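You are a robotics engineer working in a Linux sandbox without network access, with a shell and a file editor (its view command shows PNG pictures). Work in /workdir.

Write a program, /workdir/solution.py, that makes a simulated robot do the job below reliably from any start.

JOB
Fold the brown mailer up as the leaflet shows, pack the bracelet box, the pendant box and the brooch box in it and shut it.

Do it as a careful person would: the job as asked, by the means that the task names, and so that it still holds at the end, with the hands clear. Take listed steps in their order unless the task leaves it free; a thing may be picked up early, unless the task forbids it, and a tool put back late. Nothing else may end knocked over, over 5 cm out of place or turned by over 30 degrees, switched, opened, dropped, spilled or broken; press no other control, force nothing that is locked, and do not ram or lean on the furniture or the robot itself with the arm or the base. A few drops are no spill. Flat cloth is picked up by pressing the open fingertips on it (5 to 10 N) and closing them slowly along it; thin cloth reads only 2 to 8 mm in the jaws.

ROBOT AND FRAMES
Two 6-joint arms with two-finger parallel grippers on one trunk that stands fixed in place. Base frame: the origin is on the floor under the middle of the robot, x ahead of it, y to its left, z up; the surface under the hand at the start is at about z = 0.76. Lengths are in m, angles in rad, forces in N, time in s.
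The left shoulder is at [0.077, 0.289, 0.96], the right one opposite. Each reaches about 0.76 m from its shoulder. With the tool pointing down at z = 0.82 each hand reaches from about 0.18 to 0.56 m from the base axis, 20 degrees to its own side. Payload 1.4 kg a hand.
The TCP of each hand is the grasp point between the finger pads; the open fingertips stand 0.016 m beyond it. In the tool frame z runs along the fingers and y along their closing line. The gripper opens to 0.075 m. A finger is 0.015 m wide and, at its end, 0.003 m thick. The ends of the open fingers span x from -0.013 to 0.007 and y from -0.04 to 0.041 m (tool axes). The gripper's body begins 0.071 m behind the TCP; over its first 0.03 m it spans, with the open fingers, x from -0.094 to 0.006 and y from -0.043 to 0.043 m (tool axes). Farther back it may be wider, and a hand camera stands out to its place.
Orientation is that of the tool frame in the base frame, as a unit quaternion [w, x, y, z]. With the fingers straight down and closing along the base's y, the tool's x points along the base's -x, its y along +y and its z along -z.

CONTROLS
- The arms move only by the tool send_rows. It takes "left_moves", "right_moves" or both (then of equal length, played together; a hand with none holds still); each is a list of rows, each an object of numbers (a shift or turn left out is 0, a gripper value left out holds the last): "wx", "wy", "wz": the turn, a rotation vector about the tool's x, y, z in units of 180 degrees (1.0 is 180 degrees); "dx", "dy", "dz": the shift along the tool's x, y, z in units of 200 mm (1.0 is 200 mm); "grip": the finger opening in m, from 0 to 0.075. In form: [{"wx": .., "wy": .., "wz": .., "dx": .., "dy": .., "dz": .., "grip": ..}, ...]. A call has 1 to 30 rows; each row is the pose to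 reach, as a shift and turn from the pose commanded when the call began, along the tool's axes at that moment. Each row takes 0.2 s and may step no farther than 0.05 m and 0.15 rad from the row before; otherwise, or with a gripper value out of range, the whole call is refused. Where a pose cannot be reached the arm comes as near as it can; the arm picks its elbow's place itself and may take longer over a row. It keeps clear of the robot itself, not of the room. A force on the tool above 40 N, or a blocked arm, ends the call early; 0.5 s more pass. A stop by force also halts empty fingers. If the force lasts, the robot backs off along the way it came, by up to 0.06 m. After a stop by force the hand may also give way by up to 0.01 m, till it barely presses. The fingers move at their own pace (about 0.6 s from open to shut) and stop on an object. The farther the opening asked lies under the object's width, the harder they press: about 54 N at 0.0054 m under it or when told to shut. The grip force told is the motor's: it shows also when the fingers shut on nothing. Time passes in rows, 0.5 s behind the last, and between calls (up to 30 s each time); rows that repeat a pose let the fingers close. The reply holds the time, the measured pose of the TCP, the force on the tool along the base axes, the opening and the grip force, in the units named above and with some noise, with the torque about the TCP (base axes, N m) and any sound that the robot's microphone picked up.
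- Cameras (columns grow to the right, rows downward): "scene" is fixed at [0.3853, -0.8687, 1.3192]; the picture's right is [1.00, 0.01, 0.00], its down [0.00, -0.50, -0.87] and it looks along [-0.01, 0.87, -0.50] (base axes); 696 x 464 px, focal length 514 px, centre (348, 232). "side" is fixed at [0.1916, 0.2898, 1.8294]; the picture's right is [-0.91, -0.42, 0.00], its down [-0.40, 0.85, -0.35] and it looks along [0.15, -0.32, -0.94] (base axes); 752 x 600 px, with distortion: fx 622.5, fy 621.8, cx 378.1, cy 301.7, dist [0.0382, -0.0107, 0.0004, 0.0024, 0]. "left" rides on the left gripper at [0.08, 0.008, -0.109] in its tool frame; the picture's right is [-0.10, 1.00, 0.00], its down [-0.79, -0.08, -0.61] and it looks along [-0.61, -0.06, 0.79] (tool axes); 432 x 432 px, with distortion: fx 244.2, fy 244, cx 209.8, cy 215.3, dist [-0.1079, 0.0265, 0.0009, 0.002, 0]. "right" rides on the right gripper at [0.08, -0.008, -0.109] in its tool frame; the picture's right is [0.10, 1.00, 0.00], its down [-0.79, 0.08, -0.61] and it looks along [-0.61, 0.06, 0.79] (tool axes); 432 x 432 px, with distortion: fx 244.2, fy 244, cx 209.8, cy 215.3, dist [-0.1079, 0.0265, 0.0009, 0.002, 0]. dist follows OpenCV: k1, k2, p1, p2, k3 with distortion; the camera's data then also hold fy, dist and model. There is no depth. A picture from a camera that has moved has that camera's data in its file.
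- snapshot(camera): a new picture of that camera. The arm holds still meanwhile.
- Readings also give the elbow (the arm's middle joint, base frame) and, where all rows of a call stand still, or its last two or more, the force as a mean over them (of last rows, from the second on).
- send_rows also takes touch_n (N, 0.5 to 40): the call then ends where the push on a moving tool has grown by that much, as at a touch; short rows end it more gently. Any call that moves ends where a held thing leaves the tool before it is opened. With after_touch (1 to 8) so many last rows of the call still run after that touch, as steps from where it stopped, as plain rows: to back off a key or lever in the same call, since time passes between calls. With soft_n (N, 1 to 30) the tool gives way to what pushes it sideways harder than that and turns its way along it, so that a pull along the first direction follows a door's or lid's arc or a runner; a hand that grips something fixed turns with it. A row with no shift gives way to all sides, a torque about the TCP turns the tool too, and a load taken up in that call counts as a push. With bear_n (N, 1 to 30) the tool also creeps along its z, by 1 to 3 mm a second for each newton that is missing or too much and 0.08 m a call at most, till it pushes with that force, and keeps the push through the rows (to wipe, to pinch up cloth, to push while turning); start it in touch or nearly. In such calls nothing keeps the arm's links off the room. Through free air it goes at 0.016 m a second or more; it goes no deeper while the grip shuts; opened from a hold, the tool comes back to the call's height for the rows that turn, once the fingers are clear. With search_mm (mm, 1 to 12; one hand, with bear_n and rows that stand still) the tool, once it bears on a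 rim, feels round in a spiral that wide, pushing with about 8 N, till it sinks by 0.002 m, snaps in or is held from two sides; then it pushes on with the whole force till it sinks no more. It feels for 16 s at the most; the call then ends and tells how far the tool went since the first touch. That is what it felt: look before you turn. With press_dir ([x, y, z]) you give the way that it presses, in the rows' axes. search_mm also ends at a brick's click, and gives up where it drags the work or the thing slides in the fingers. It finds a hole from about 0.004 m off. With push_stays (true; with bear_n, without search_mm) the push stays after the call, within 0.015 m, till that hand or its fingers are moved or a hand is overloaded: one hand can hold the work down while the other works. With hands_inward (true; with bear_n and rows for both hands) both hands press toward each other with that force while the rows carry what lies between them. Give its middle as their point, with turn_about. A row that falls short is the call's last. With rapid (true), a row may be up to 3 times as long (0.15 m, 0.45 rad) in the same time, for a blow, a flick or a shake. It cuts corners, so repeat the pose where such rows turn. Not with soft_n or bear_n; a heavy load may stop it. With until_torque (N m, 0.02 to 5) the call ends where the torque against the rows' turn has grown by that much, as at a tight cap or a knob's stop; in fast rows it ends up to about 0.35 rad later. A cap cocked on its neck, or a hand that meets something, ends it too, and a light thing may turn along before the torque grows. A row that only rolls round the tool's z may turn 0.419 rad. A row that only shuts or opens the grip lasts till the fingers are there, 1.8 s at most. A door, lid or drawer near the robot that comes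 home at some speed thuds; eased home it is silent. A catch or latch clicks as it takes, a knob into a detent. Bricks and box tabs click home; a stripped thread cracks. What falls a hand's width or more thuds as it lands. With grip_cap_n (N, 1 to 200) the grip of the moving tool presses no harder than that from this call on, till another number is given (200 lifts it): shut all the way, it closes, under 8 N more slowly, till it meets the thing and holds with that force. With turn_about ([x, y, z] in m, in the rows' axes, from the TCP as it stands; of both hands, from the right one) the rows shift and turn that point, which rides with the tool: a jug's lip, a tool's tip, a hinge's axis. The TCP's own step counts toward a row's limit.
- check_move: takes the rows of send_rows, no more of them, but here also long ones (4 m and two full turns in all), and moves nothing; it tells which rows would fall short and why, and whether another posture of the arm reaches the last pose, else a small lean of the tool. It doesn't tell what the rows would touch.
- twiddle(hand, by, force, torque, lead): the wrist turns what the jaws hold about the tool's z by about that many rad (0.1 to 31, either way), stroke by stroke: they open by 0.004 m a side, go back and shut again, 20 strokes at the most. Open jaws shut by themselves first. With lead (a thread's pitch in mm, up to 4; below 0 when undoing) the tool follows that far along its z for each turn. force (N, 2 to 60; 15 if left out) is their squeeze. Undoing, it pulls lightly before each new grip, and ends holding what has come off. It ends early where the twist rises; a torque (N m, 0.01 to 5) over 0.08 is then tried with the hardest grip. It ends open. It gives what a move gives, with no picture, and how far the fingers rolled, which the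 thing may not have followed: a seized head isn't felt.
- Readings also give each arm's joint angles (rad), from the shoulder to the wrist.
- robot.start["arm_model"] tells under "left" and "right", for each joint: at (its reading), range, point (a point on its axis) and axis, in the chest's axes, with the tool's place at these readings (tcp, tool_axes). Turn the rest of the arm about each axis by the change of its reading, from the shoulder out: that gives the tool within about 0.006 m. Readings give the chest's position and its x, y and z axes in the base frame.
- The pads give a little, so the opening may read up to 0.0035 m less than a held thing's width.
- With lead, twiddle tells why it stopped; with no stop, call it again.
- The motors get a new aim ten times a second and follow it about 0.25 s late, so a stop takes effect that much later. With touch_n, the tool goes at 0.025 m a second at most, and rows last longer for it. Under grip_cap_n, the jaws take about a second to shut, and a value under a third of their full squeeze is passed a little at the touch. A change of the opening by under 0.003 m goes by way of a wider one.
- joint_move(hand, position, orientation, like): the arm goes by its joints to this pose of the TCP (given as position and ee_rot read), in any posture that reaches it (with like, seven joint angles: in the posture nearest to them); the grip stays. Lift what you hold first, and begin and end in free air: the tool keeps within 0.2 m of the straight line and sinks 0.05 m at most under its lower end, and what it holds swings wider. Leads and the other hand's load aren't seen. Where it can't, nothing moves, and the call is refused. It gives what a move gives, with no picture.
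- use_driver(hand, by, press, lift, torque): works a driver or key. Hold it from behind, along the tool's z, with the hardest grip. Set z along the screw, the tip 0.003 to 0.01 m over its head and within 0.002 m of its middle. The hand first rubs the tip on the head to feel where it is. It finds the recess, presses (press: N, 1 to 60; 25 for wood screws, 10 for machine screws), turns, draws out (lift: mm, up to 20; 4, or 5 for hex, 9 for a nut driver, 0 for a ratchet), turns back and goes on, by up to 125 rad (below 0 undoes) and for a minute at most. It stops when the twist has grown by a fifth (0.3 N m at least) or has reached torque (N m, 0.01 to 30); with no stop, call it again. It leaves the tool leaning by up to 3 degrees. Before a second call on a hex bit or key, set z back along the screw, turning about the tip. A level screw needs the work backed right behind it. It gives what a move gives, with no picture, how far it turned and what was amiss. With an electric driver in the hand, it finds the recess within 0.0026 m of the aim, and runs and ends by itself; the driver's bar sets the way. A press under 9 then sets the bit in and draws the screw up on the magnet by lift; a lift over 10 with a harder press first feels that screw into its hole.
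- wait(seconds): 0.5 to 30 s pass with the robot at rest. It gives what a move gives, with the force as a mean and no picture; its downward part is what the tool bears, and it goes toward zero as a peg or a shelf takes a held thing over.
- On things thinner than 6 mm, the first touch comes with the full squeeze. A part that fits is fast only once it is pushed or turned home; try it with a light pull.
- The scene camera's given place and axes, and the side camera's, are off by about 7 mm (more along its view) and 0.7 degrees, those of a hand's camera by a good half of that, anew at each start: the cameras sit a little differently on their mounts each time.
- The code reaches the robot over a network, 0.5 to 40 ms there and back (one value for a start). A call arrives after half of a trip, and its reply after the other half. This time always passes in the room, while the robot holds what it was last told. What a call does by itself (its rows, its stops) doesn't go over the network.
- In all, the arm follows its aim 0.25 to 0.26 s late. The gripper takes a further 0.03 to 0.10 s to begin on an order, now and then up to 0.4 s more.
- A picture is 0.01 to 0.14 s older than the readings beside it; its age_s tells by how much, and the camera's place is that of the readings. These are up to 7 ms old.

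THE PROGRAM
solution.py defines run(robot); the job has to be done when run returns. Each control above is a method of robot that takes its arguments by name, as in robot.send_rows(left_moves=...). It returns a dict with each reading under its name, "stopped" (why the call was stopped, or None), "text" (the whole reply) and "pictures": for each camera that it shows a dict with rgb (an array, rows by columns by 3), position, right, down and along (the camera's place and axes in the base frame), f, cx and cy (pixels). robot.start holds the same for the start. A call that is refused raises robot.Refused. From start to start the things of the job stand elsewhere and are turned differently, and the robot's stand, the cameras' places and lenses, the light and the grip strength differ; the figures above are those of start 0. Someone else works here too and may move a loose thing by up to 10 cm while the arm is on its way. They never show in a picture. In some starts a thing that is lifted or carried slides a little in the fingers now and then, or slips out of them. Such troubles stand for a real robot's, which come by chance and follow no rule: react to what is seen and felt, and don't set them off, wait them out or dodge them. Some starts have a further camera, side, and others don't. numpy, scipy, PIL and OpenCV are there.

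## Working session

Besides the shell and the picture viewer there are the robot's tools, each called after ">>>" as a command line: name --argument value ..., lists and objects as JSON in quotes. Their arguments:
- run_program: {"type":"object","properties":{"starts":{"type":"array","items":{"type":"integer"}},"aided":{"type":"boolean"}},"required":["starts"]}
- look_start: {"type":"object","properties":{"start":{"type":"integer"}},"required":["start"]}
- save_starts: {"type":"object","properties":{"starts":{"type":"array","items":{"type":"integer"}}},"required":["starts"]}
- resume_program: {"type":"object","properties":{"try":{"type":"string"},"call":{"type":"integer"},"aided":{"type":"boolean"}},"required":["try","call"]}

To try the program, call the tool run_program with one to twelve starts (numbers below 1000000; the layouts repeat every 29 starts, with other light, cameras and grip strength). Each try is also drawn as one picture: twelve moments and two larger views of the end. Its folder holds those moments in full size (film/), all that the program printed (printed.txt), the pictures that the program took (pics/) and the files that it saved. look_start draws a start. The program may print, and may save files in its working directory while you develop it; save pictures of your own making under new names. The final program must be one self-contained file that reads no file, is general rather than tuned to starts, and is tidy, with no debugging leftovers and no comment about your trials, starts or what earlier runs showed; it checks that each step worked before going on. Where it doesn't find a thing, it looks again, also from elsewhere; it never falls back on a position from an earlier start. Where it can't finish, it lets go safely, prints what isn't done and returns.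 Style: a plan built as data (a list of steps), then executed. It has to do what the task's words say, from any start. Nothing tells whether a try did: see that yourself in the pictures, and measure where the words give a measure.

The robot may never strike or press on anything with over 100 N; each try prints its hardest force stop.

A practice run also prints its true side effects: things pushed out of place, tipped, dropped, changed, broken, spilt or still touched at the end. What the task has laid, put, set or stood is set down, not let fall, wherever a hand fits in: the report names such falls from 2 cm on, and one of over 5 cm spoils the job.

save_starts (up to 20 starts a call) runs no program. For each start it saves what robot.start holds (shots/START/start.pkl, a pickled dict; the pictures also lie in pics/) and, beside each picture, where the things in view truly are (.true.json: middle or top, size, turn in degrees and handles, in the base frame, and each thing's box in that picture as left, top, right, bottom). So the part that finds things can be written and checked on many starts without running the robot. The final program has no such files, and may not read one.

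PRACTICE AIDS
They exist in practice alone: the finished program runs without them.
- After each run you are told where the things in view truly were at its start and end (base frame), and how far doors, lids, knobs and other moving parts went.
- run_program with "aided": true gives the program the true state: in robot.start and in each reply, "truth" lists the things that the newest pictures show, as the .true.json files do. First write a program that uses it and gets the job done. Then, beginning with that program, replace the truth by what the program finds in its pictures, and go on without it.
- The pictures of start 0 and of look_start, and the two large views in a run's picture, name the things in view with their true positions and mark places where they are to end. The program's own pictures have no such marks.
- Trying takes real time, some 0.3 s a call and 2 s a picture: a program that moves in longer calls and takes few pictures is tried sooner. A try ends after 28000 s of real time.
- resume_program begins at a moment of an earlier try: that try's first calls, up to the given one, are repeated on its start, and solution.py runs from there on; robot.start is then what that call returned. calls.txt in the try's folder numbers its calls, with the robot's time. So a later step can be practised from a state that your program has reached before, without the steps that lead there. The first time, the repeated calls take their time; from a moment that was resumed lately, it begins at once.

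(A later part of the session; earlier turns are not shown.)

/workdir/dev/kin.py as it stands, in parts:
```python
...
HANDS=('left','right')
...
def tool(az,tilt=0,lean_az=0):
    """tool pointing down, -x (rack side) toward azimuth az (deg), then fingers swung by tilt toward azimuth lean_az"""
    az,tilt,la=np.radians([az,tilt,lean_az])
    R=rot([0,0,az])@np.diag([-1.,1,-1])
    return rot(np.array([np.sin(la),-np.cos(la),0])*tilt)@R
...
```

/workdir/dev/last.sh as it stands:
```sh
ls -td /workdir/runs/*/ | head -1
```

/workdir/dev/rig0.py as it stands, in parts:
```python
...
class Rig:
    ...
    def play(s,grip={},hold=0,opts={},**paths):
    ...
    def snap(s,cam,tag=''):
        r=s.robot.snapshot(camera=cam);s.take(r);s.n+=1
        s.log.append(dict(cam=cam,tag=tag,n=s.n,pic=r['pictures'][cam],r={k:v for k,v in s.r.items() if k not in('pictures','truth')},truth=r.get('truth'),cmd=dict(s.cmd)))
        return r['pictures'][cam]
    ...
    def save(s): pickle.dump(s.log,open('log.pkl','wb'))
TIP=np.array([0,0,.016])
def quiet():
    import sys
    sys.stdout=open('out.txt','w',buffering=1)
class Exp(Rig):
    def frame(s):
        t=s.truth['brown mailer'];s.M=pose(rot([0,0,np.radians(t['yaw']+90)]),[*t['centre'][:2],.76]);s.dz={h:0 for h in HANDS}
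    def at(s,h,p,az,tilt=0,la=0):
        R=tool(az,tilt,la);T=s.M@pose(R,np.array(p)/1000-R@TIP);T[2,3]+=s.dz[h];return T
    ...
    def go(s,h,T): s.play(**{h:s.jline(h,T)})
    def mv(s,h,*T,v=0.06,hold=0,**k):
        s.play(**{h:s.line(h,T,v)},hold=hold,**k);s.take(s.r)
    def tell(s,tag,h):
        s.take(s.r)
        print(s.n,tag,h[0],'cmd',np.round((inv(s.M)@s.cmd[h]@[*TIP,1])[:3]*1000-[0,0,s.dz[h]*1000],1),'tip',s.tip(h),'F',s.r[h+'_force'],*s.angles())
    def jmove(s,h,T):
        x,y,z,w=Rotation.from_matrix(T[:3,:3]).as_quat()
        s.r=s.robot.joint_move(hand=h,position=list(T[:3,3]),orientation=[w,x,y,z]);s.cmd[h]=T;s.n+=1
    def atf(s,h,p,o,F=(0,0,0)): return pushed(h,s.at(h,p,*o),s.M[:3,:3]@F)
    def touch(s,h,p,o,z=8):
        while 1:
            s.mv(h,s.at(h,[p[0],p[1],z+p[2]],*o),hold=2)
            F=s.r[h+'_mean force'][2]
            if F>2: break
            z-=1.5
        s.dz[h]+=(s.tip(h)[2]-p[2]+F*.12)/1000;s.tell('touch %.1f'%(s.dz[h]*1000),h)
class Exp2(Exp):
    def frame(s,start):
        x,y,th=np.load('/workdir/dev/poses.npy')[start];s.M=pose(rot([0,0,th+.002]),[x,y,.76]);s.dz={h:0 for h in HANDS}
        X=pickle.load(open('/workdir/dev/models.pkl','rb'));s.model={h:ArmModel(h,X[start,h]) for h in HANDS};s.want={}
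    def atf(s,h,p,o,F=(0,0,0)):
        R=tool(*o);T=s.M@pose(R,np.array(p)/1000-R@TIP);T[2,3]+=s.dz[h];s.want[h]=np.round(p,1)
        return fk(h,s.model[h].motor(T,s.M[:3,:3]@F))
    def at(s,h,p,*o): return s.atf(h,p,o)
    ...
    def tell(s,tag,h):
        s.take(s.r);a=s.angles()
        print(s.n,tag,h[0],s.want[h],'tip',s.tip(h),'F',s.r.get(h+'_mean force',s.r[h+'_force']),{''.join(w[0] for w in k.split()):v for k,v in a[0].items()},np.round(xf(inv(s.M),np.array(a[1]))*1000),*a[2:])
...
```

View /workdir/tmp/a.png

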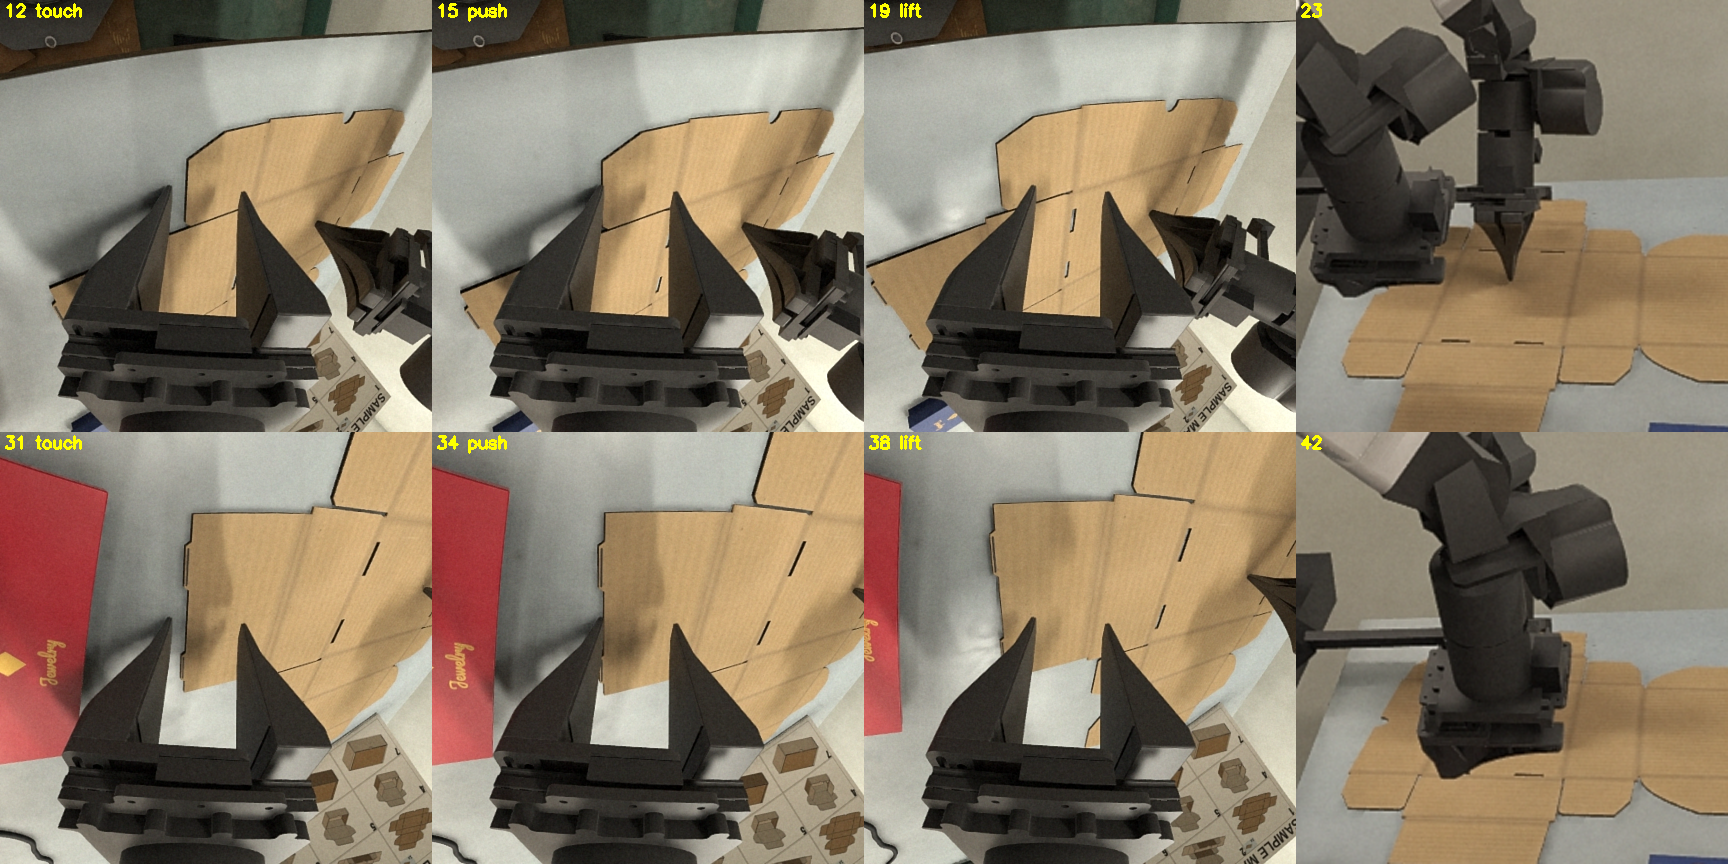

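```bash
cd /workdir; ls; ls dev runs; cat dev/rig0.py; cat solution.py
```

```text
dev
pics
runs
shots
solution.py
start0
tmp
dev:
__pycache__
avg.png
cal.pkl
calfit.py
calfit2.py
common.py
flat0.py
kin.py
last.sh
mkcal.py
models.pkl
poses.npy
rig0.py
show.py
tips.py

runs:
003_start3
005_start10
005_start3
005_start5
006_start5
007_start5
008_start5
009_start5
010_start5
011_start5
012_start5
from kin import *
import pickle
class Rig:
    def __init__(s,robot):
        s.robot=robot;s.r=robot.start;s.log=[]
        s.cmd={h:read_pose(h,s.r) for h in HANDS};s.grip={h:0.075 for h in HANDS};s.truth={};s.n=0
        s.take(s.r)
    def take(s,r):
        for t in r.get('truth',[]): s.truth[t['name'].replace('brown mailer ','')]=t
    def line(s,h,goals,v=0.1,w=0.6,start=None):
        out=[];A=s.cmd[h] if start is None else start
        for B in goals:
            n=max(1,int(np.ceil(max(np.linalg.norm(B[:3,3]-A[:3,3])/v,np.linalg.norm(logr(A[:3,:3].T@B[:3,:3]))/w)/0.2)))
            out+=[between(A,B,(i+1)/n) for i in range(n)];A=B
        return out
    def jline(s,h,B,v=0.2):
        qa=ik(h,s.cmd[h])[0];qb,m=ik(h,B);assert m>0,(h,qb,m)
        qa=np.clip(qa,QLO+.005,QHI-.005)
        for n in range(1,200):
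            P=[s.cmd[h]]+[fk(h,qa+(qb-qa)*(i+1)/n) for i in range(n)]
            if all(np.linalg.norm(a[:3,3]-b[:3,3])<v*.2 and np.linalg.norm(logr(a[:3,:3].T@b[:3,:3]))<.14 for a,b in zip(P,P[1:])): return P[1:]
    def play(s,grip={},hold=0,opts={},**paths):
        s.grip.update(grip)
        for h in grip: paths.setdefault(h,[s.cmd[h]])
        for h,p in paths.items():
            m=min(ik(h,T)[1] for T in p)
            if m<0: print('!! reach',h,m)
        n=max(map(len,paths.values()))+hold
        paths={h:p+[p[-1]]*(n-len(p)) for h,p in paths.items()}
        for i in range(0,n,30):
            a={}
            for h,p in paths.items():
                I=inv(s.cmd[h]);rows=[]
                for T in p[i:i+30]:
                    D=I@T;rows.append(dict(zip(('wx','wy','wz','dx','dy','dz','grip'),map(float,[*logr(D[:3,:3])/np.pi,*D[:3,3]/.2,s.grip[h]]))))
                a[h+'_moves']=rows;s.cmd[h]=T
            s.r=s.robot.send_rows(**a,**opts);s.n+=1
            ex={k:v for k,v in s.r.items() if not k.startswith(('left_','right_','chest','truth','pict','text','clock')) and 'allow a turn' not in k and v is not None}
            if ex: print('  **',s.n,ex)
        return s.r
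    def meas(s,h): return read_pose(h,s.r)
    def say(s,tag,hands=HANDS):
        for h in hands:
            M=s.meas(h);print(s.n,tag,h,'p',np.round(M[:3,3],4),'lag',np.round((M[:3,3]-s.cmd[h][:3,3])*1000,1),'dq',np.round((ik(h,M)[0]-ik(h,s.cmd[h])[0])*1000).astype(int),'F',s.r[h+'_force'],'op',s.r[h+'_opening'])
    def snap(s,cam,tag=''):
        r=s.robot.snapshot(camera=cam);s.take(r);s.n+=1
        s.log.append(dict(cam=cam,tag=tag,n=s.n,pic=r['pictures'][cam],r={k:v for k,v in s.r.items() if k not in('pictures','truth')},truth=r.get('truth'),cmd=dict(s.cmd)))
        return r['pictures'][cam]
    def angles(s): return {k:t['now'] for k,t in s.truth.items() if 'now' in t and abs(t['now'])>0.5}, s.truth['brown mailer']['centre'], s.truth['brown mailer']['yaw'], s.truth['brown mailer']['tilt']
    def save(s): pickle.dump(s.log,open('log.pkl','wb'))
TIP=np.array([0,0,.016])
def quiet():
    import sys
    sys.stdout=open('out.txt','w',buffering=1)
class Exp(Rig):
    def frame(s):
        t=s.truth['brown mailer'];s.M=pose(rot([0,0,np.radians(t['yaw']+90)]),[*t['centre'][:2],.76]);s.dz={h:0 for h in HANDS}
    def at(s,h,p,az,tilt=0,la=0):
        R=tool(az,tilt,la);T=s.M@pose(R,np.array(p)/1000-R@TIP);T[2,3]+=s.dz[h];return T
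    def tip(s,h): return np.round((inv(s.M)@s.meas(h)@[*TIP,1])[:3]*1000-[0,0,s.dz[h]*1000],1)
    def go(s,h,T): s.play(**{h:s.jline(h,T)})
    def mv(s,h,*T,v=0.06,hold=0,**k):
        s.play(**{h:s.line(h,T,v)},hold=hold,**k);s.take(s.r)
    def tell(s,tag,h):
        s.take(s.r)
        print(s.n,tag,h[0],'cmd',np.round((inv(s.M)@s.cmd[h]@[*TIP,1])[:3]*1000-[0,0,s.dz[h]*1000],1),'tip',s.tip(h),'F',s.r[h+'_force'],*s.angles())
    def jmove(s,h,T):
        x,y,z,w=Rotation.from_matrix(T[:3,:3]).as_quat()
        s.r=s.robot.joint_move(hand=h,position=list(T[:3,3]),orientation=[w,x,y,z]);s.cmd[h]=T;s.n+=1
    def atf(s,h,p,o,F=(0,0,0)): return pushed(h,s.at(h,p,*o),s.M[:3,:3]@F)
    def touch(s,h,p,o,z=8):
        while 1:
            s.mv(h,s.at(h,[p[0],p[1],z+p[2]],*o),hold=2)
            F=s.r[h+'_mean force'][2]
            if F>2: break
            z-=1.5
        s.dz[h]+=(s.tip(h)[2]-p[2]+F*.12)/1000;s.tell('touch %.1f'%(s.dz[h]*1000),h)
class Exp2(Exp):
    def frame(s,start):
        x,y,th=np.load('/workdir/dev/poses.npy')[start];s.M=pose(rot([0,0,th+.002]),[x,y,.76]);s.dz={h:0 for h in HANDS}
        X=pickle.load(open('/workdir/dev/models.pkl','rb'));s.model={h:ArmModel(h,X[start,h]) for h in HANDS};s.want={}
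    def atf(s,h,p,o,F=(0,0,0)):
        R=tool(*o);T=s.M@pose(R,np.array(p)/1000-R@TIP);T[2,3]+=s.dz[h];s.want[h]=np.round(p,1)
        return fk(h,s.model[h].motor(T,s.M[:3,:3]@F))
    def at(s,h,p,*o): return s.atf(h,p,o)
    def tip(s,h): return np.round((inv(s.M)@s.model[h].true(ik(h,s.meas(h))[0])@[*TIP,1])[:3]*1000-[0,0,s.dz[h]*1000],1)
    def tell(s,tag,h):
        s.take(s.r);a=s.angles()
        print(s.n,tag,h[0],s.want[h],'tip',s.tip(h),'F',s.r.get(h+'_mean force',s.r[h+'_force']),{''.join(w[0] for w in k.split()):v for k,v in a[0].items()},np.round(xf(inv(s.M),np.array(a[1]))*1000),*a[2:])
np.set_printoptions(suppress=True)
def liftfold(g,h,H,uaz,Ln,o,tops,f=6,r=50,back=70):
    u=np.array([np.cos(np.radians(uaz)),np.sin(np.radians(uaz)),0]);H=np.array([*H,0.]);n=np.array([0,0,1.])
    def arc(a,r,f=0):
        d=u*np.cos(np.radians(a))+n*np.sin(np.radians(a));return g.atf(h,H+r*d+[0,0,.2],o,-f*d)
    g.go(h,g.at(h,H+u*(Ln+8)+[0,0,95],*o));g.touch(h,H+u*(Ln+8),o,4)
    g.mv(h,arc(0,Ln+8),arc(0,Ln+2),arc(0,Ln+2,f),hold=1,v=.02);g.tell('push',h)
    g.mv(h,*[arc(a,Ln+2,f) for a in (4,8,12,16)],v=.03);g.tell('lift',h)
    g.mv(h,arc(24,Ln+2,f),arc(32,Ln-4,f*.6),arc(40,r+5),v=.03);g.tell('lift',h)
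    last=40
    for top in tops:
        g.mv(h,*[arc(a,r) for a in np.linspace(last,top,6)],hold=3);g.tell('fold %d'%top,h)
        if top==tops[-1]: g.snap('scene')
        last=max(10,top-back)
        g.mv(h,*[arc(a,r) for a in np.linspace(top,last,6)],hold=1);g.tell('back',h)
    g.mv(h,g.at(h,H+u*80+[0,0,95],*o));g.r=g.robot.wait(seconds=5);g.n+=1;g.snap('scene');g.tell('wait',h)
MOUNT={h:pose(rot(logr(np.array([[-0.0975*s,-0.7868,-0.6094],[0.9952,-0.0772*s,-0.0596*s],[0,-0.6123,0.7906]]))),[0.0798,0.008*s,-0.1097]) for h,s in (('left',1),('right',-1))}
def seen(g,h,tag,pt):
    import flat0
    p=g.snap(h,tag);m=g.model[h];mo=inv(g.meas(h))@flat0.campose(p)@delta(m.x[6:12]);T=m.true(ik(h,g.meas(h))[0])
    C,o=flat0.fitcam(p,g.M,T@mo);T2=C@inv(mo)
    print('   seen',tag,'model',(xf(inv(g.M)@T,pt)*1000).round(1),'cam',(xf(inv(g.M)@T2,pt)*1000).round(1),(logr(T2[:3,:3]@T[:3,:3].T)*1000).round(),o['N'])
def scoop(g,h,H,uaz,Ln,o,tops,f=5,r=50,back=70,op=.02):
    u=np.array([np.cos(np.radians(uaz)),np.sin(np.radians(uaz)),0]);H=np.array([*H,0.]);n=np.array([0,0,1.])
    R=tool(*o);sg=np.sign(R[:,1]@u);TIP[1]=sg*op/2;g.grip[h]=op;g.dz[h]=0
    def arc(a,r,f=0):
        d=u*np.cos(np.radians(a))+n*np.sin(np.radians(a));return g.atf(h,H+r*d+[0,0,.0],o,-f*d)
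    g.go(h,g.at(h,H+u*(Ln+8)+[0,0,95],*o));g.touch(h,H+u*(Ln+8),o,5);seen(g,h,'touch',TIP)
    g.mv(h,arc(0,Ln+8),arc(0,Ln-4),hold=1,v=.02);g.tell('near',h)
    g.mv(h,arc(0,Ln-3,f),hold=1,v=.02);g.tell('push',h);seen(g,h,'push',TIP)
    for aa in ((3,6),(10,14),(20,26)):
        g.mv(h,*[arc(a,Ln-3,f) for a in aa],v=.03);g.tell('lift',h)
    g.snap(h,'lift')
    g.mv(h,arc(32,Ln-4,f*.6),arc(40,r+5),v=.03);g.tell('lift',h)
    last=40
    for top in tops:
        g.mv(h,*[arc(a,r) for a in np.linspace(last,top,6)],hold=3);g.tell('fold %d'%top,h)
        if top==tops[-1]: g.snap(h)
        last=max(10,top-back)
        g.mv(h,*[arc(a,r) for a in np.linspace(top,last,6)],hold=1);g.tell('back',h)
    g.mv(h,arc(last,Ln+20),g.at(h,H+u*80+[0,0,95],*o));g.r=g.robot.wait(seconds=5);g.n+=1;g.snap('scene');g.tell('wait',h);TIP[1]=0
import sys; sys.path.insert(0,'/workdir/dev')
from rig0 import *
def run(robot):
    quiet();g=Exp2(robot);g.frame(5);L,R=HANDS
    g.play(grip={L:0,R:0})
    oL=(-90,20,-90)
    g.jmove(L,g.at(L,[0,20,80],*oL))
    g.mv(L,g.atf(L,[0,20,3],oL),g.atf(L,[0,20,3],oL,[0,0,-15]),hold=2);g.tell('press',L)
    try:
        g.jmove(R,g.at(R,[-100,-200,120],60))
        scoop(g,R,[-100,-105],-90,61.5,(0,35,90),(),r=42,op=.04)
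        scoop(g,R,[0,-186],-90,68.5,(0,25,90),(),op=.04)
    finally: g.save()
```

```bash
cd /workdir; cat dev/kin.py; cat dev/show.py; cat dev/common.py
```

```text
import numpy as np, cv2
from scipy.spatial.transform import Rotation
HANDS=('left','right')
BASE={'left':np.array([0.06,0.3,0.96]),'right':np.array([0.06,-0.3,0.96])}
JP=np.array([[0,0,0],[.02,0,0],[.02,0,.264],[.265,0,.324],[.339,0,.324],[.339,0,.324]])
JA=np.array([[0,0,1.],[0,1,0],[0,1,0],[0,1,0],[0,0,1],[1,0,0]])
TCP0=np.array([[0,0,1,.5053],[0,1,0,0],[-1,0,0,.280],[0,0,0,1.]])
QLO=np.array([-2.58,-1.535,0.035-np.pi/2,-1.535,-1.535,-2.059])
QHI=np.array([2.58,2.059,3.054-np.pi/2,1.535,1.535,2.059])
def rot(v): return cv2.Rodrigues(np.asarray(v,float))[0]
def logr(R): return Rotation.from_matrix(R).as_rotvec()
def pose(R,p):
    T=np.eye(4);T[:3,:3]=R;T[:3,3]=p;return T
def inv(T): return pose(T[:3,:3].T,-T[:3,:3].T@T[:3,3])
def about(axis,point,a):
    R=rot(np.asarray(axis)*a);return pose(R,point-R@point)
def joints_of(hand,r):
    a=np.array(r[hand+'_joint angles']);s=-1 if hand=='left' else 1
    return np.array([s*a[0],a[1],a[3]-np.pi/2,a[4],-s*(a[5]-np.pi/2),s*a[6]])
def read_pose(hand,r):
    w,x,y,z=r[hand+'_ee_rot'];return pose(Rotation.from_quat([x,y,z,w]).as_matrix(),r[hand+'_position'])
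def links(hand,q):
    T=pose(np.eye(3),BASE[hand]);out=[]
    for j in range(6):
        T=T@about(JA[j],JP[j],q[j]);out.append(T)
    return out
def fk(hand,q): return links(hand,q)[-1]@TCP0
def ik(hand,T):
    """joint angles and margin to limits (negative: out of reach)"""
    x,z=T[:3,0],T[:3,2];w=T[:3,3]-.1663*z-.044*x-BASE[hand]
    q1=np.arctan2(w[1],w[0]);c,s=np.cos(q1),np.sin(q1)
    q5=np.arcsin(np.clip(-s*z[0]+c*z[1],-1,1));pitch=np.arctan2(-z[2],c*z[0]+s*z[1])
    if pitch<-np.pi/2: pitch+=2*np.pi
    r=np.hypot(w[0],w[1])-.02-.074*np.cos(pitch);h=w[2]+.074*np.sin(pitch)
    a,b,d=.264,np.hypot(.245,.06),np.hypot(r,h)
    q2=np.arctan2(r,h)-np.arccos(np.clip((a*a+d*d-b*b)/(2*a*d),-1,1))
    q3=np.pi/2+np.arctan2(.06,.245)-np.arccos(np.clip((a*a+b*b-d*d)/(2*a*b),-1,1))
    R=(rot([0,0,q1])@rot([0,pitch,0])@rot([0,0,q5])).T@T[:3,1]
    q=np.array([q1,q2,q3,pitch-q2-q3,q5,np.arctan2(R[2],R[1])])
    return q,min((q-QLO).min(),(QHI-q).min(),(a+b-d)*10)
def tool(az,tilt=0,lean_az=0):
    """tool pointing down, -x (rack side) toward azimuth az (deg), then fingers swung by tilt toward azimuth lean_az"""
    az,tilt,la=np.radians([az,tilt,lean_az])
    R=rot([0,0,az])@np.diag([-1.,1,-1])
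    return rot(np.array([np.sin(la),-np.cos(la),0])*tilt)@R
def between(A,B,t):
    return pose(A[:3,:3]@rot(logr(A[:3,:3].T@B[:3,:3])*t),A[:3,3]*(1-t)+B[:3,3]*t)
def jac(hand,q,point):
    Ls=links(hand,q);J=np.zeros((6,6))
    for j,T in enumerate(Ls):
        a=T[:3,:3]@JA[j];J[:3,j]=np.cross(a,point-T[:3,:3]@JP[j]-T[:3,3]);J[3:,j]=a
    return J
STIFF=np.array([250,330,330,33,17,17.])
def pushed(hand,T,F):
    q=ik(hand,T)[0];J=jac(hand,q,(T@[0,0,.016,1])[:3])[:3]
    return fk(hand,q+J.T@F/STIFF)
def xf(T,P): return P@T[:3,:3].T+T[:3,3]
def delta(x): return pose(rot(x[:3]),x[3:6])
MASS=[(1,1.47,[.02,0,.13]),(2,.98,[.14,0,.318]),(3,.47,[.32,0,.378]),(4,.40,[.375,0,.328]),(5,.7,[.42,0,.324])]
def grav(h,q):
    Ls=np.array(links(h,q));tau=np.zeros(6);a=np.einsum('jab,jb->ja',Ls[:,:3,:3],JA);p=np.einsum('jab,jb->ja',Ls[:,:3,:3],JP)+Ls[:,:3,3]
    for k,m,c in MASS:
        d=xf(Ls[k],np.array(c))-p;tau[:k+1]+=(-9.81*m*(a[:,0]*d[:,1]-a[:,1]*d[:,0]))[:k+1]
    return tau
class ArmModel:
    def __init__(s,h,x=None): s.h=h;s.x=x
    def shift(s): B=pose(np.eye(3),BASE[s.h]);return B@delta(s.x[12:18])@inv(B)
    def true(s,q): return s.shift()@fk(s.h,q+s.x[:6]+s.x[18:24]*grav(s.h,q))
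    def motor(s,T,F=np.zeros(3)):
        q=ik(s.h,inv(s.shift())@T)[0];tau=jac(s.h,q,(T@[0,0,.016,1])[:3])[:3].T@F
        return q-s.x[:6]-s.x[18:24]*(grav(s.h,q)-tau)+tau/STIFF
import sys,subprocess
from common import *; from kin import *
def lastdir(): return subprocess.getoutput('sh /workdir/dev/last.sh')
def crop(p,c,half=0.22):
    u,v=proj(p,np.array(c)).astype(int);r=int(half*p['f']/np.linalg.norm(c-p['position']))
    return np.pad(p['rgb'],((400,400),(400,400),(0,0)))[v+400-r:v+400+r,u+400-r:u+400+r]
if __name__=='__main__':
    L=pickle.load(open(lastdir()+'log.pkl','rb'))
    idx=eval(sys.argv[1]) if len(sys.argv)>1 else range(len(L))
    S=int(sys.argv[2]) if len(sys.argv)>2 else 432
    ims=[]
    for i in idx:
        e=L[i];c=[t for x in L if x['truth'] for t in x['truth'] if t['name']=='brown mailer'][0]['centre']
        ims.append(e['pic']['rgb'] if e['cam'] in HANDS else crop(e['pic'],np.array(c)+[0,0,.08]))
    montage(ims,min(len(ims),1750//S),'a.png',[f"{L[i]['n']} {L[i]['tag']}" for i in idx],(S,S))
import pickle, json, glob, numpy as np, cv2
def load(s):
    d=pickle.load(open(f'/workdir/shots/{s}/start.pkl','rb'))
    T={}
    for f in glob.glob(f'/workdir/shots/{s}/pics/*.true.json'):
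        for t in json.load(open(f))['things']: T[t['name']]=t
    return d,T
def true_pose(T):
    """mailer x,y,heading from all listed parts"""
    c=np.array(T['brown mailer']['centre'][:2]); th=np.radians(T['brown mailer']['yaw']+90)
    return c[0],c[1],th
def proj(p,X):
    R=np.array([p['right'],p['down'],p['along']]); Y=(X-np.array(p['position']))@R.T
    x=Y[...,0]/Y[...,2]; y=Y[...,1]/Y[...,2]
    k=p.get('dist',np.zeros(5)); r=x*x+y*y; a=1+k[0]*r+k[1]*r*r+k[4]*r**3
    xd=x*a+2*k[2]*x*y+k[3]*(r+2*x*x); yd=y*a+k[2]*(r+2*y*y)+2*k[3]*x*y
    return np.stack([p['f']*xd+p['cx'],p.get('fy',p['f'])*yd+p['cy']],-1)
def loadpic(path):
    p=json.load(open(path.replace('.png','.json')))
    p={k:(np.array(v) if isinstance(v,list) else v) for k,v in p.items()}
    p['rgb']=cv2.imread(path)[:,:,::-1].copy(); return p
def montage(ims,cols,path,labels=None,size=None):
    out=[]
    for i,a in enumerate(ims):
        a=np.ascontiguousarray(a)
        if size: a=cv2.resize(a,size,interpolation=cv2.INTER_AREA if size[0]<a.shape[1] else cv2.INTER_CUBIC)
        else: a=a.copy()
        if labels: cv2.putText(a,str(labels[i]),(4,16),0,0.55,(255,255,0),2)
        out.append(a)
    H=max(a.shape[0] for a in out);W=max(a.shape[1] for a in out)
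    out=[np.pad(a,((0,H-a.shape[0]),(0,W-a.shape[1]),(0,0))) for a in out]
    while len(out)%cols: out.append(out[0]*0)
    cv2.imwrite('/workdir/tmp/'+path,np.vstack([np.hstack(out[i:i+cols]) for i in range(0,len(out),cols)])[:,:,::-1])
def ray(p,uv):
    K=np.array([[p['f'],0,p['cx']],[0,p.get('fy',p['f']),p['cy']],[0,0,1]])
    x=cv2.undistortPoints(np.array(uv,float).reshape(-1,1,2),K,np.array(p.get('dist',np.zeros(5)),float)).reshape(-1,2)
    d=np.c_[x,np.ones(len(x))]@np.array([p['right'],p['down'],p['along']]);return d/np.linalg.norm(d,axis=1)[:,None]
def tri(obs):
    A=0;b=0
    for p,uv in obs:
        d=ray(p,uv)[0];P=np.eye(3)-np.outer(d,d);A=A+P;b=b+P@p['position']
    return np.linalg.solve(A,b)
def onz(p,uv,z):
    d=ray(p,uv);return p['position']+d*((z-p['position'][2])/d[:,2:])
np.set_printoptions(precision=4,suppress=True,linewidth=170)
```

View /workdir/start0/pics/000_side.png

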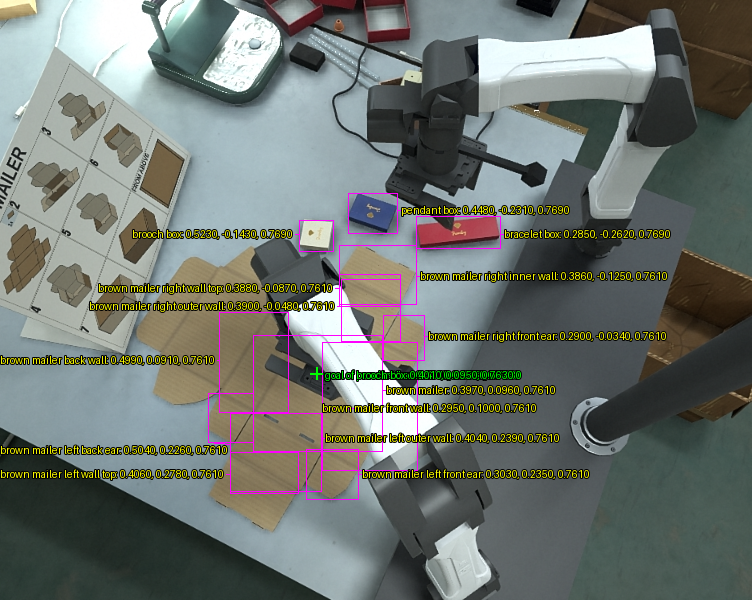

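```bash
cd /workdir; cat >> dev/rig0.py <<'E'
def padlift(g,h,H,uaz,Ln,az,tilt,f,op=.07,steps=((2,),(4,),(7,),(10,14),(18,22),(26,30)),follow=1,side=1):
    u=np.array([np.cos(np.radians(uaz)),np.sin(np.radians(uaz)),0]);H=np.array([*H,0.]);n=np.array([0,0,1.])
    o=lambda a:(az,tilt-follow*a,uaz+180)
    R=tool(*o(0));sg=np.sign(R[:,1]@u);TIP[1]=sg*op/2 if op else 0;g.grip[h]=op;g.dz[h]=0
    def arc(a,r,f=0,fz=0):
        d=u*np.cos(np.radians(a))+n*np.sin(np.radians(a));return g.atf(h,H+r*d,o(a),-f*d-n*fz)
    print('--',H,az,tilt,f,op)
    g.go(h,g.at(h,H+u*(Ln+8)+[0,0,60],*o(0)));g.touch(h,H+u*(Ln+8),o(0),5)
    g.mv(h,arc(0,Ln+8),arc(0,Ln-4),hold=1,v=.02);g.tell('near',h)
    g.mv(h,arc(0,Ln-3,f/2,1),arc(0,Ln-3,f,1),hold=1,v=.04);g.tell('push',h);g.snap(h,'push')
    for aa in steps:
        g.mv(h,*[arc(a,Ln-3,f) for a in aa],v=.05);g.tell('lift',h)
    g.snap(h,'lift')
    g.mv(h,arc(aa[-1],Ln+15));g.tell('off',h);g.mv(h,g.at(h,H+u*(Ln+15)+[0,0,95],*o(0)));g.tell('away',h);TIP[1]=0
E
cat > solution.py <<'E'
import sys; sys.path.insert(0,'/workdir/dev')
from rig0 import *
def run(robot):
    quiet();g=Exp2(robot);g.frame(5);L,R=HANDS
    g.play(grip={L:0,R:0})
    oL=(-90,20,-90)
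    g.jmove(L,g.at(L,[0,20,80],*oL))
    g.mv(L,g.atf(L,[0,20,3],oL),g.atf(L,[0,20,3],oL,[0,0,-22]),hold=2);g.tell('press',L)
    try:
        g.jmove(R,g.at(R,[0,-230,120],0))
        padlift(g,R,[0,-130],-90,124.5,0,5,8)
    finally: g.save()
E
```

```text
(no output)
```

>>> run_program --starts '[5]' --aided true

```text
start 5: the program ran to its end; ended at 26 s after 23 calls; force stops 0; side effects: sample mailer is still touched; picture: runs/013_start5/film.png
truly, at the start (base frame, m): brown mailer middle [0.383, 0.129, 0.761], turned -98.0 degrees; bracelet box middle [0.332, -0.202, 0.769], turned 156.0 degrees; brown mailer inside top [0.387, 0.128, 0.763], turned -98.0 degrees; pendant box middle [0.534, -0.173, 0.769], turned -10.0 degrees; brooch box middle [0.64, -0.115, 0.769], turned -15.0 degrees; brown mailer right front ear middle [0.264, 0.009, 0.761], turned to -0.0 degrees (shut 90.0, open 0.0); brown mailer front wall middle [0.282, 0.143, 0.761], turned to 0.0 degrees (shut 90.0, open 0.0); brown mailer right outer wall middle [0.363, -0.014, 0.761], turned to 0.0 degrees (shut 90.0, open 0.0); brown mailer right wall top middle [0.357, -0.052, 0.761], turned to 0.0 degrees (shut 90.0, open 0.0); brown mailer right inner wall middle [0.352, -0.09, 0.761], turned to 0.0 degrees (shut 90.0, open 0.0); brown mailer left front ear middle [0.302, 0.277, 0.761], turned to -0.0 degrees (shut 90.0, open 0.0); brown mailer right back ear middle [0.464, -0.019, 0.761], turned to 0.0 degrees (shut 90.0, open 0.0); brown mailer back wall middle [0.484, 0.115, 0.761], turned to -0.0 degrees (shut 90.0, open 0.0); brown mailer left outer wall middle [0.403, 0.272, 0.761], turned to 0.0 degrees (shut 90.0, open 0.0); brown mailer left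 wall top middle [0.408, 0.31, 0.761], turned to 0.0 degrees (shut 90.0, open 0.0); brown mailer left back ear middle [0.501, 0.249, 0.761], turned to 0.0 degrees (shut 90.0, open 0.0)
truly, at the end (base frame, m): brown mailer middle [0.383, 0.129, 0.761], turned -98.0 degrees; bracelet box middle [0.332, -0.202, 0.769], turned 156.0 degrees; brown mailer inside top [0.387, 0.128, 0.763], turned -98.0 degrees; pendant box middle [0.534, -0.173, 0.769], turned -10.0 degrees; brooch box middle [0.64, -0.115, 0.769], turned -15.0 degrees; brown mailer front wall middle [0.282, 0.143, 0.761], turned to 0.0 degrees (shut 90.0, open 0.0); brown mailer back wall middle [0.484, 0.115, 0.761], turned to 0.0 degrees (shut 90.0, open 0.0); brown mailer right inner wall middle [0.352, -0.09, 0.762], turned to -0.4 degrees (shut 90.0, open 0.0); brown mailer left outer wall middle [0.403, 0.272, 0.761], turned to 0.0 degrees (shut 90.0, open 0.0); brown mailer right wall top middle [0.357, -0.052, 0.762], turned to -0.5 degrees (shut 90.0, open 0.0); brown mailer right outer wall middle [0.362, -0.014, 0.762], turned to 0.4 degrees (shut 90.0, open 0.0); brown mailer left front ear middle [0.302, 0.277, 0.762], turned to 0.0 degrees (shut 90.0, open 0.0); brown mailer left back ear middle [0.501, 0.249, 0.761], turned to 0.0 degrees (shut 90.0, open 0.0); brown mailer left wall top middle [0.408, 0.31, 0.762], turned to -0.0 degrees (shut 90.0, open 0.0); brown mailer right back ear middle [0.463, -0.019, 0.762], turned to 0.0 degrees (shut 90.0, open 0.0); brown mailer right front ear middle [0.264, 0.009, 0.762], turned to 0.0 degrees (shut 90.0, open 0.0)
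truly, parts that move: brown mailer right front ear turns from 90 (shut) to 0 (open) degrees: -0 at the start, -0 to -0 on the way, 0 at the end; brown mailer front wall turns from 90 (shut) to 0 (open) degrees: 0 at the start, 0 to 0 on the way, 0 at the end; brown mailer right outer wall turns from 90 (shut) to 0 (open) degrees: 0 at the start, 0 to 3.8 on the way, 0.4 at the end; brown mailer right wall top turns from 90 (shut) to 0 (open) degrees: 0 at the start, -0.5 to 8.5 on the way, -0.5 at the end; brown mailer right inner wall turns from 90 (shut) to 0 (open) degrees: 0 at the start, -0.4 to 8.1 on the way, -0.4 at the end; brown mailer left front ear turns from 90 (shut) to 0 (open) degrees: -0 at the start, -0 to -0 on the way, 0 at the end; brown mailer right back ear turns from 90 (shut) to 0 (open) degrees: 0 at the start, 0 to 0 on the way, 0 at the end; brown mailer back wall turns from 90 (shut) to 0 (open) degrees: -0 at the start, -0 to -0 on the way, 0 at the end
```

```bash
cd /workdir/dev; cat $(sh last.sh)out.txt; python3 show.py "[0,1]" 700
```

```text
3 press l [ 0 20  3] tip [-4.7 22.5 -0.2] F [-0.56, 0.47, 28.09] {} [0. 0. 1.] -98.0 0
-- [   0. -130.    0.] 0 5 8 0.07
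11 touch -0.6 r [   0.  -262.5   -2.5] tip [   0.5 -263.1   -0.3] F [-0.44, -0.15, 2.45] {} [0. 0. 1.] -98.0 0
12 near r [   0.  -250.5    0. ] tip [   0.9 -252.3    0.4] F [-1.1, -1.7, 0.2] {} [0. 0. 1.] -98.0 0
13 push r [   0.  -251.5    0. ] tip [   0.2 -250.2    1.5] F [-0.3, -5.9, -1.0] {'row': 0.6} [0. 0. 1.] -98.0 0
15 lift r [   0.  -251.4    4.2] tip [  -0.2 -250.     5.1] F [-0.8, -7.3, -0.2] {'row': 1.8} [0. 0. 1.] -98.0 0
16 lift r [   0.  -251.2    8.5] tip [  -0.4 -249.9   10.1] F [-1.3, -7.0, 1.2] {'row': 2.2, 'rwt': 1.8, 'riw': 1.6} [0. 0. 1.] -98.0 0
17 lift r [   0.  -250.6   14.8] tip [  -0.4 -249.1   16.2] F [-1.8, -6.6, 0.9] {'row': 2.4, 'rwt': 4.2, 'riw': 3.9} [0. 0. 1.] -98.0 0
18 lift r [   0.  -247.9   29.4] tip [  -0.4 -245.9   30.3] F [-1.3, -5.2, 0.8] {'row': 3.8, 'rwt': 8.5, 'riw': 8.1} [0. 0. 1.] -98.0 0
19 lift r [   0.  -242.7   45.5] tip [  -2.4 -228.1   40.5] F [-1.5, -0.6, 0.1] {} [0. 0. 1.] -98.0 0
20 lift r [   0.  -235.2   60.7] tip [  -1.6 -214.5   50.6] F [-2.0, -1.6, 1.3] {} [0. 0. 1.] -98.0 0
22 off r [   0.  -250.8   69.7] tip [   0.9 -249.8   67.8] F [0.8, 1.4, -1.2] {} [0. 0. 1.] -98.0 0
23 away r [   0.  -269.5   95. ] tip [   0.3 -270.    93.8] F [1.8, 0.0, 0.4] {} [0. 0. 1.] -98.0 0
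```

View /workdir/tmp/a.png

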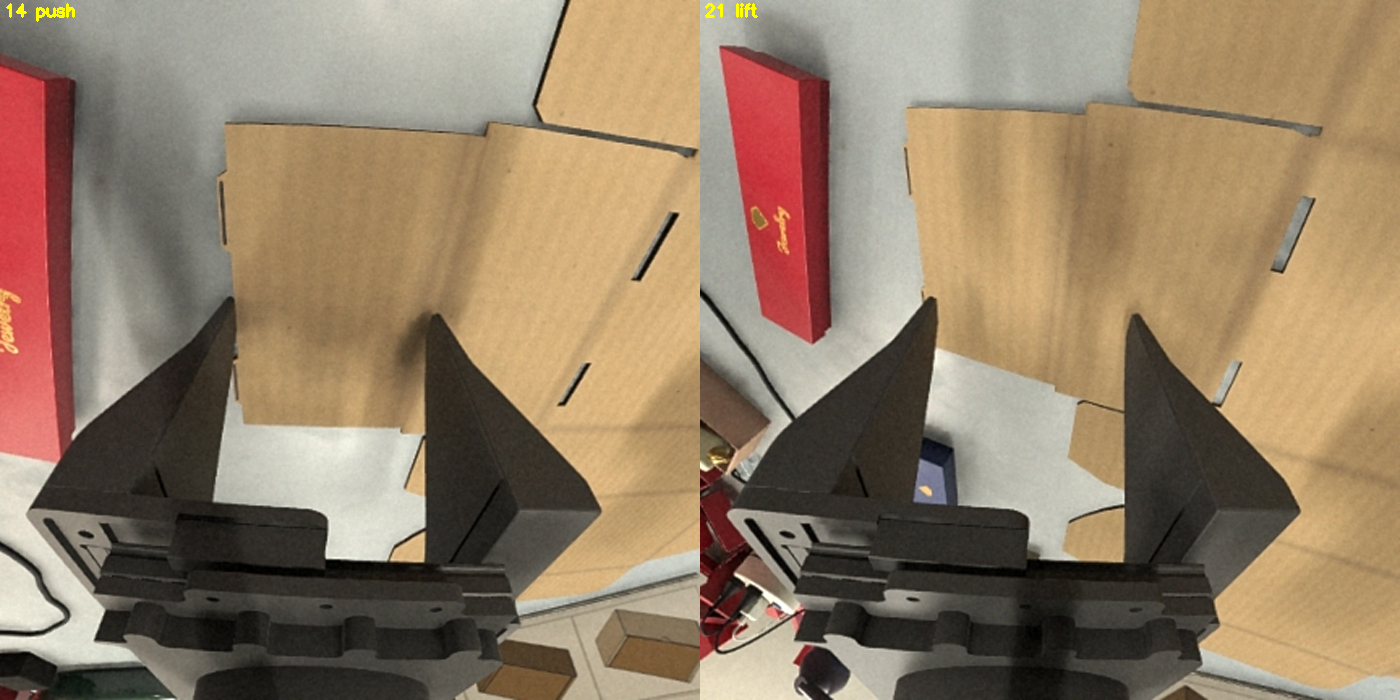

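```bash
cd /workdir; sed -i 's/arc(0,Ln-3,f\/2,1),arc(0,Ln-3,f,1)/arc(0,Ln-3,f\/2,2),arc(0,Ln-3,f,3)/' dev/rig0.py
cat > solution.py <<'E'
import sys; sys.path.insert(0,'/workdir/dev')
from rig0 import *
def run(robot):
    quiet();g=Exp2(robot);g.frame(5);L,R=HANDS
    g.play(grip={L:0,R:0})
    oL=(-90,20,-90)
    g.jmove(L,g.at(L,[-50,20,80],*oL))
    g.mv(L,g.atf(L,[-50,20,3],oL),g.atf(L,[-50,20,3],oL,[0,0,-22]),hold=2);g.tell('press',L)
    try:
        g.jmove(R,g.at(R,[-80,-200,120],0))
        padlift(g,R,[-85,-105],-90,61.5,0,6,7,op=.06,steps=((4,),(8,),(12,16),(20,24),(28,32),(36,40),(45,50),(55,60)),follow=.8)
    finally: g.save()
E
```

```text
(no output)
```

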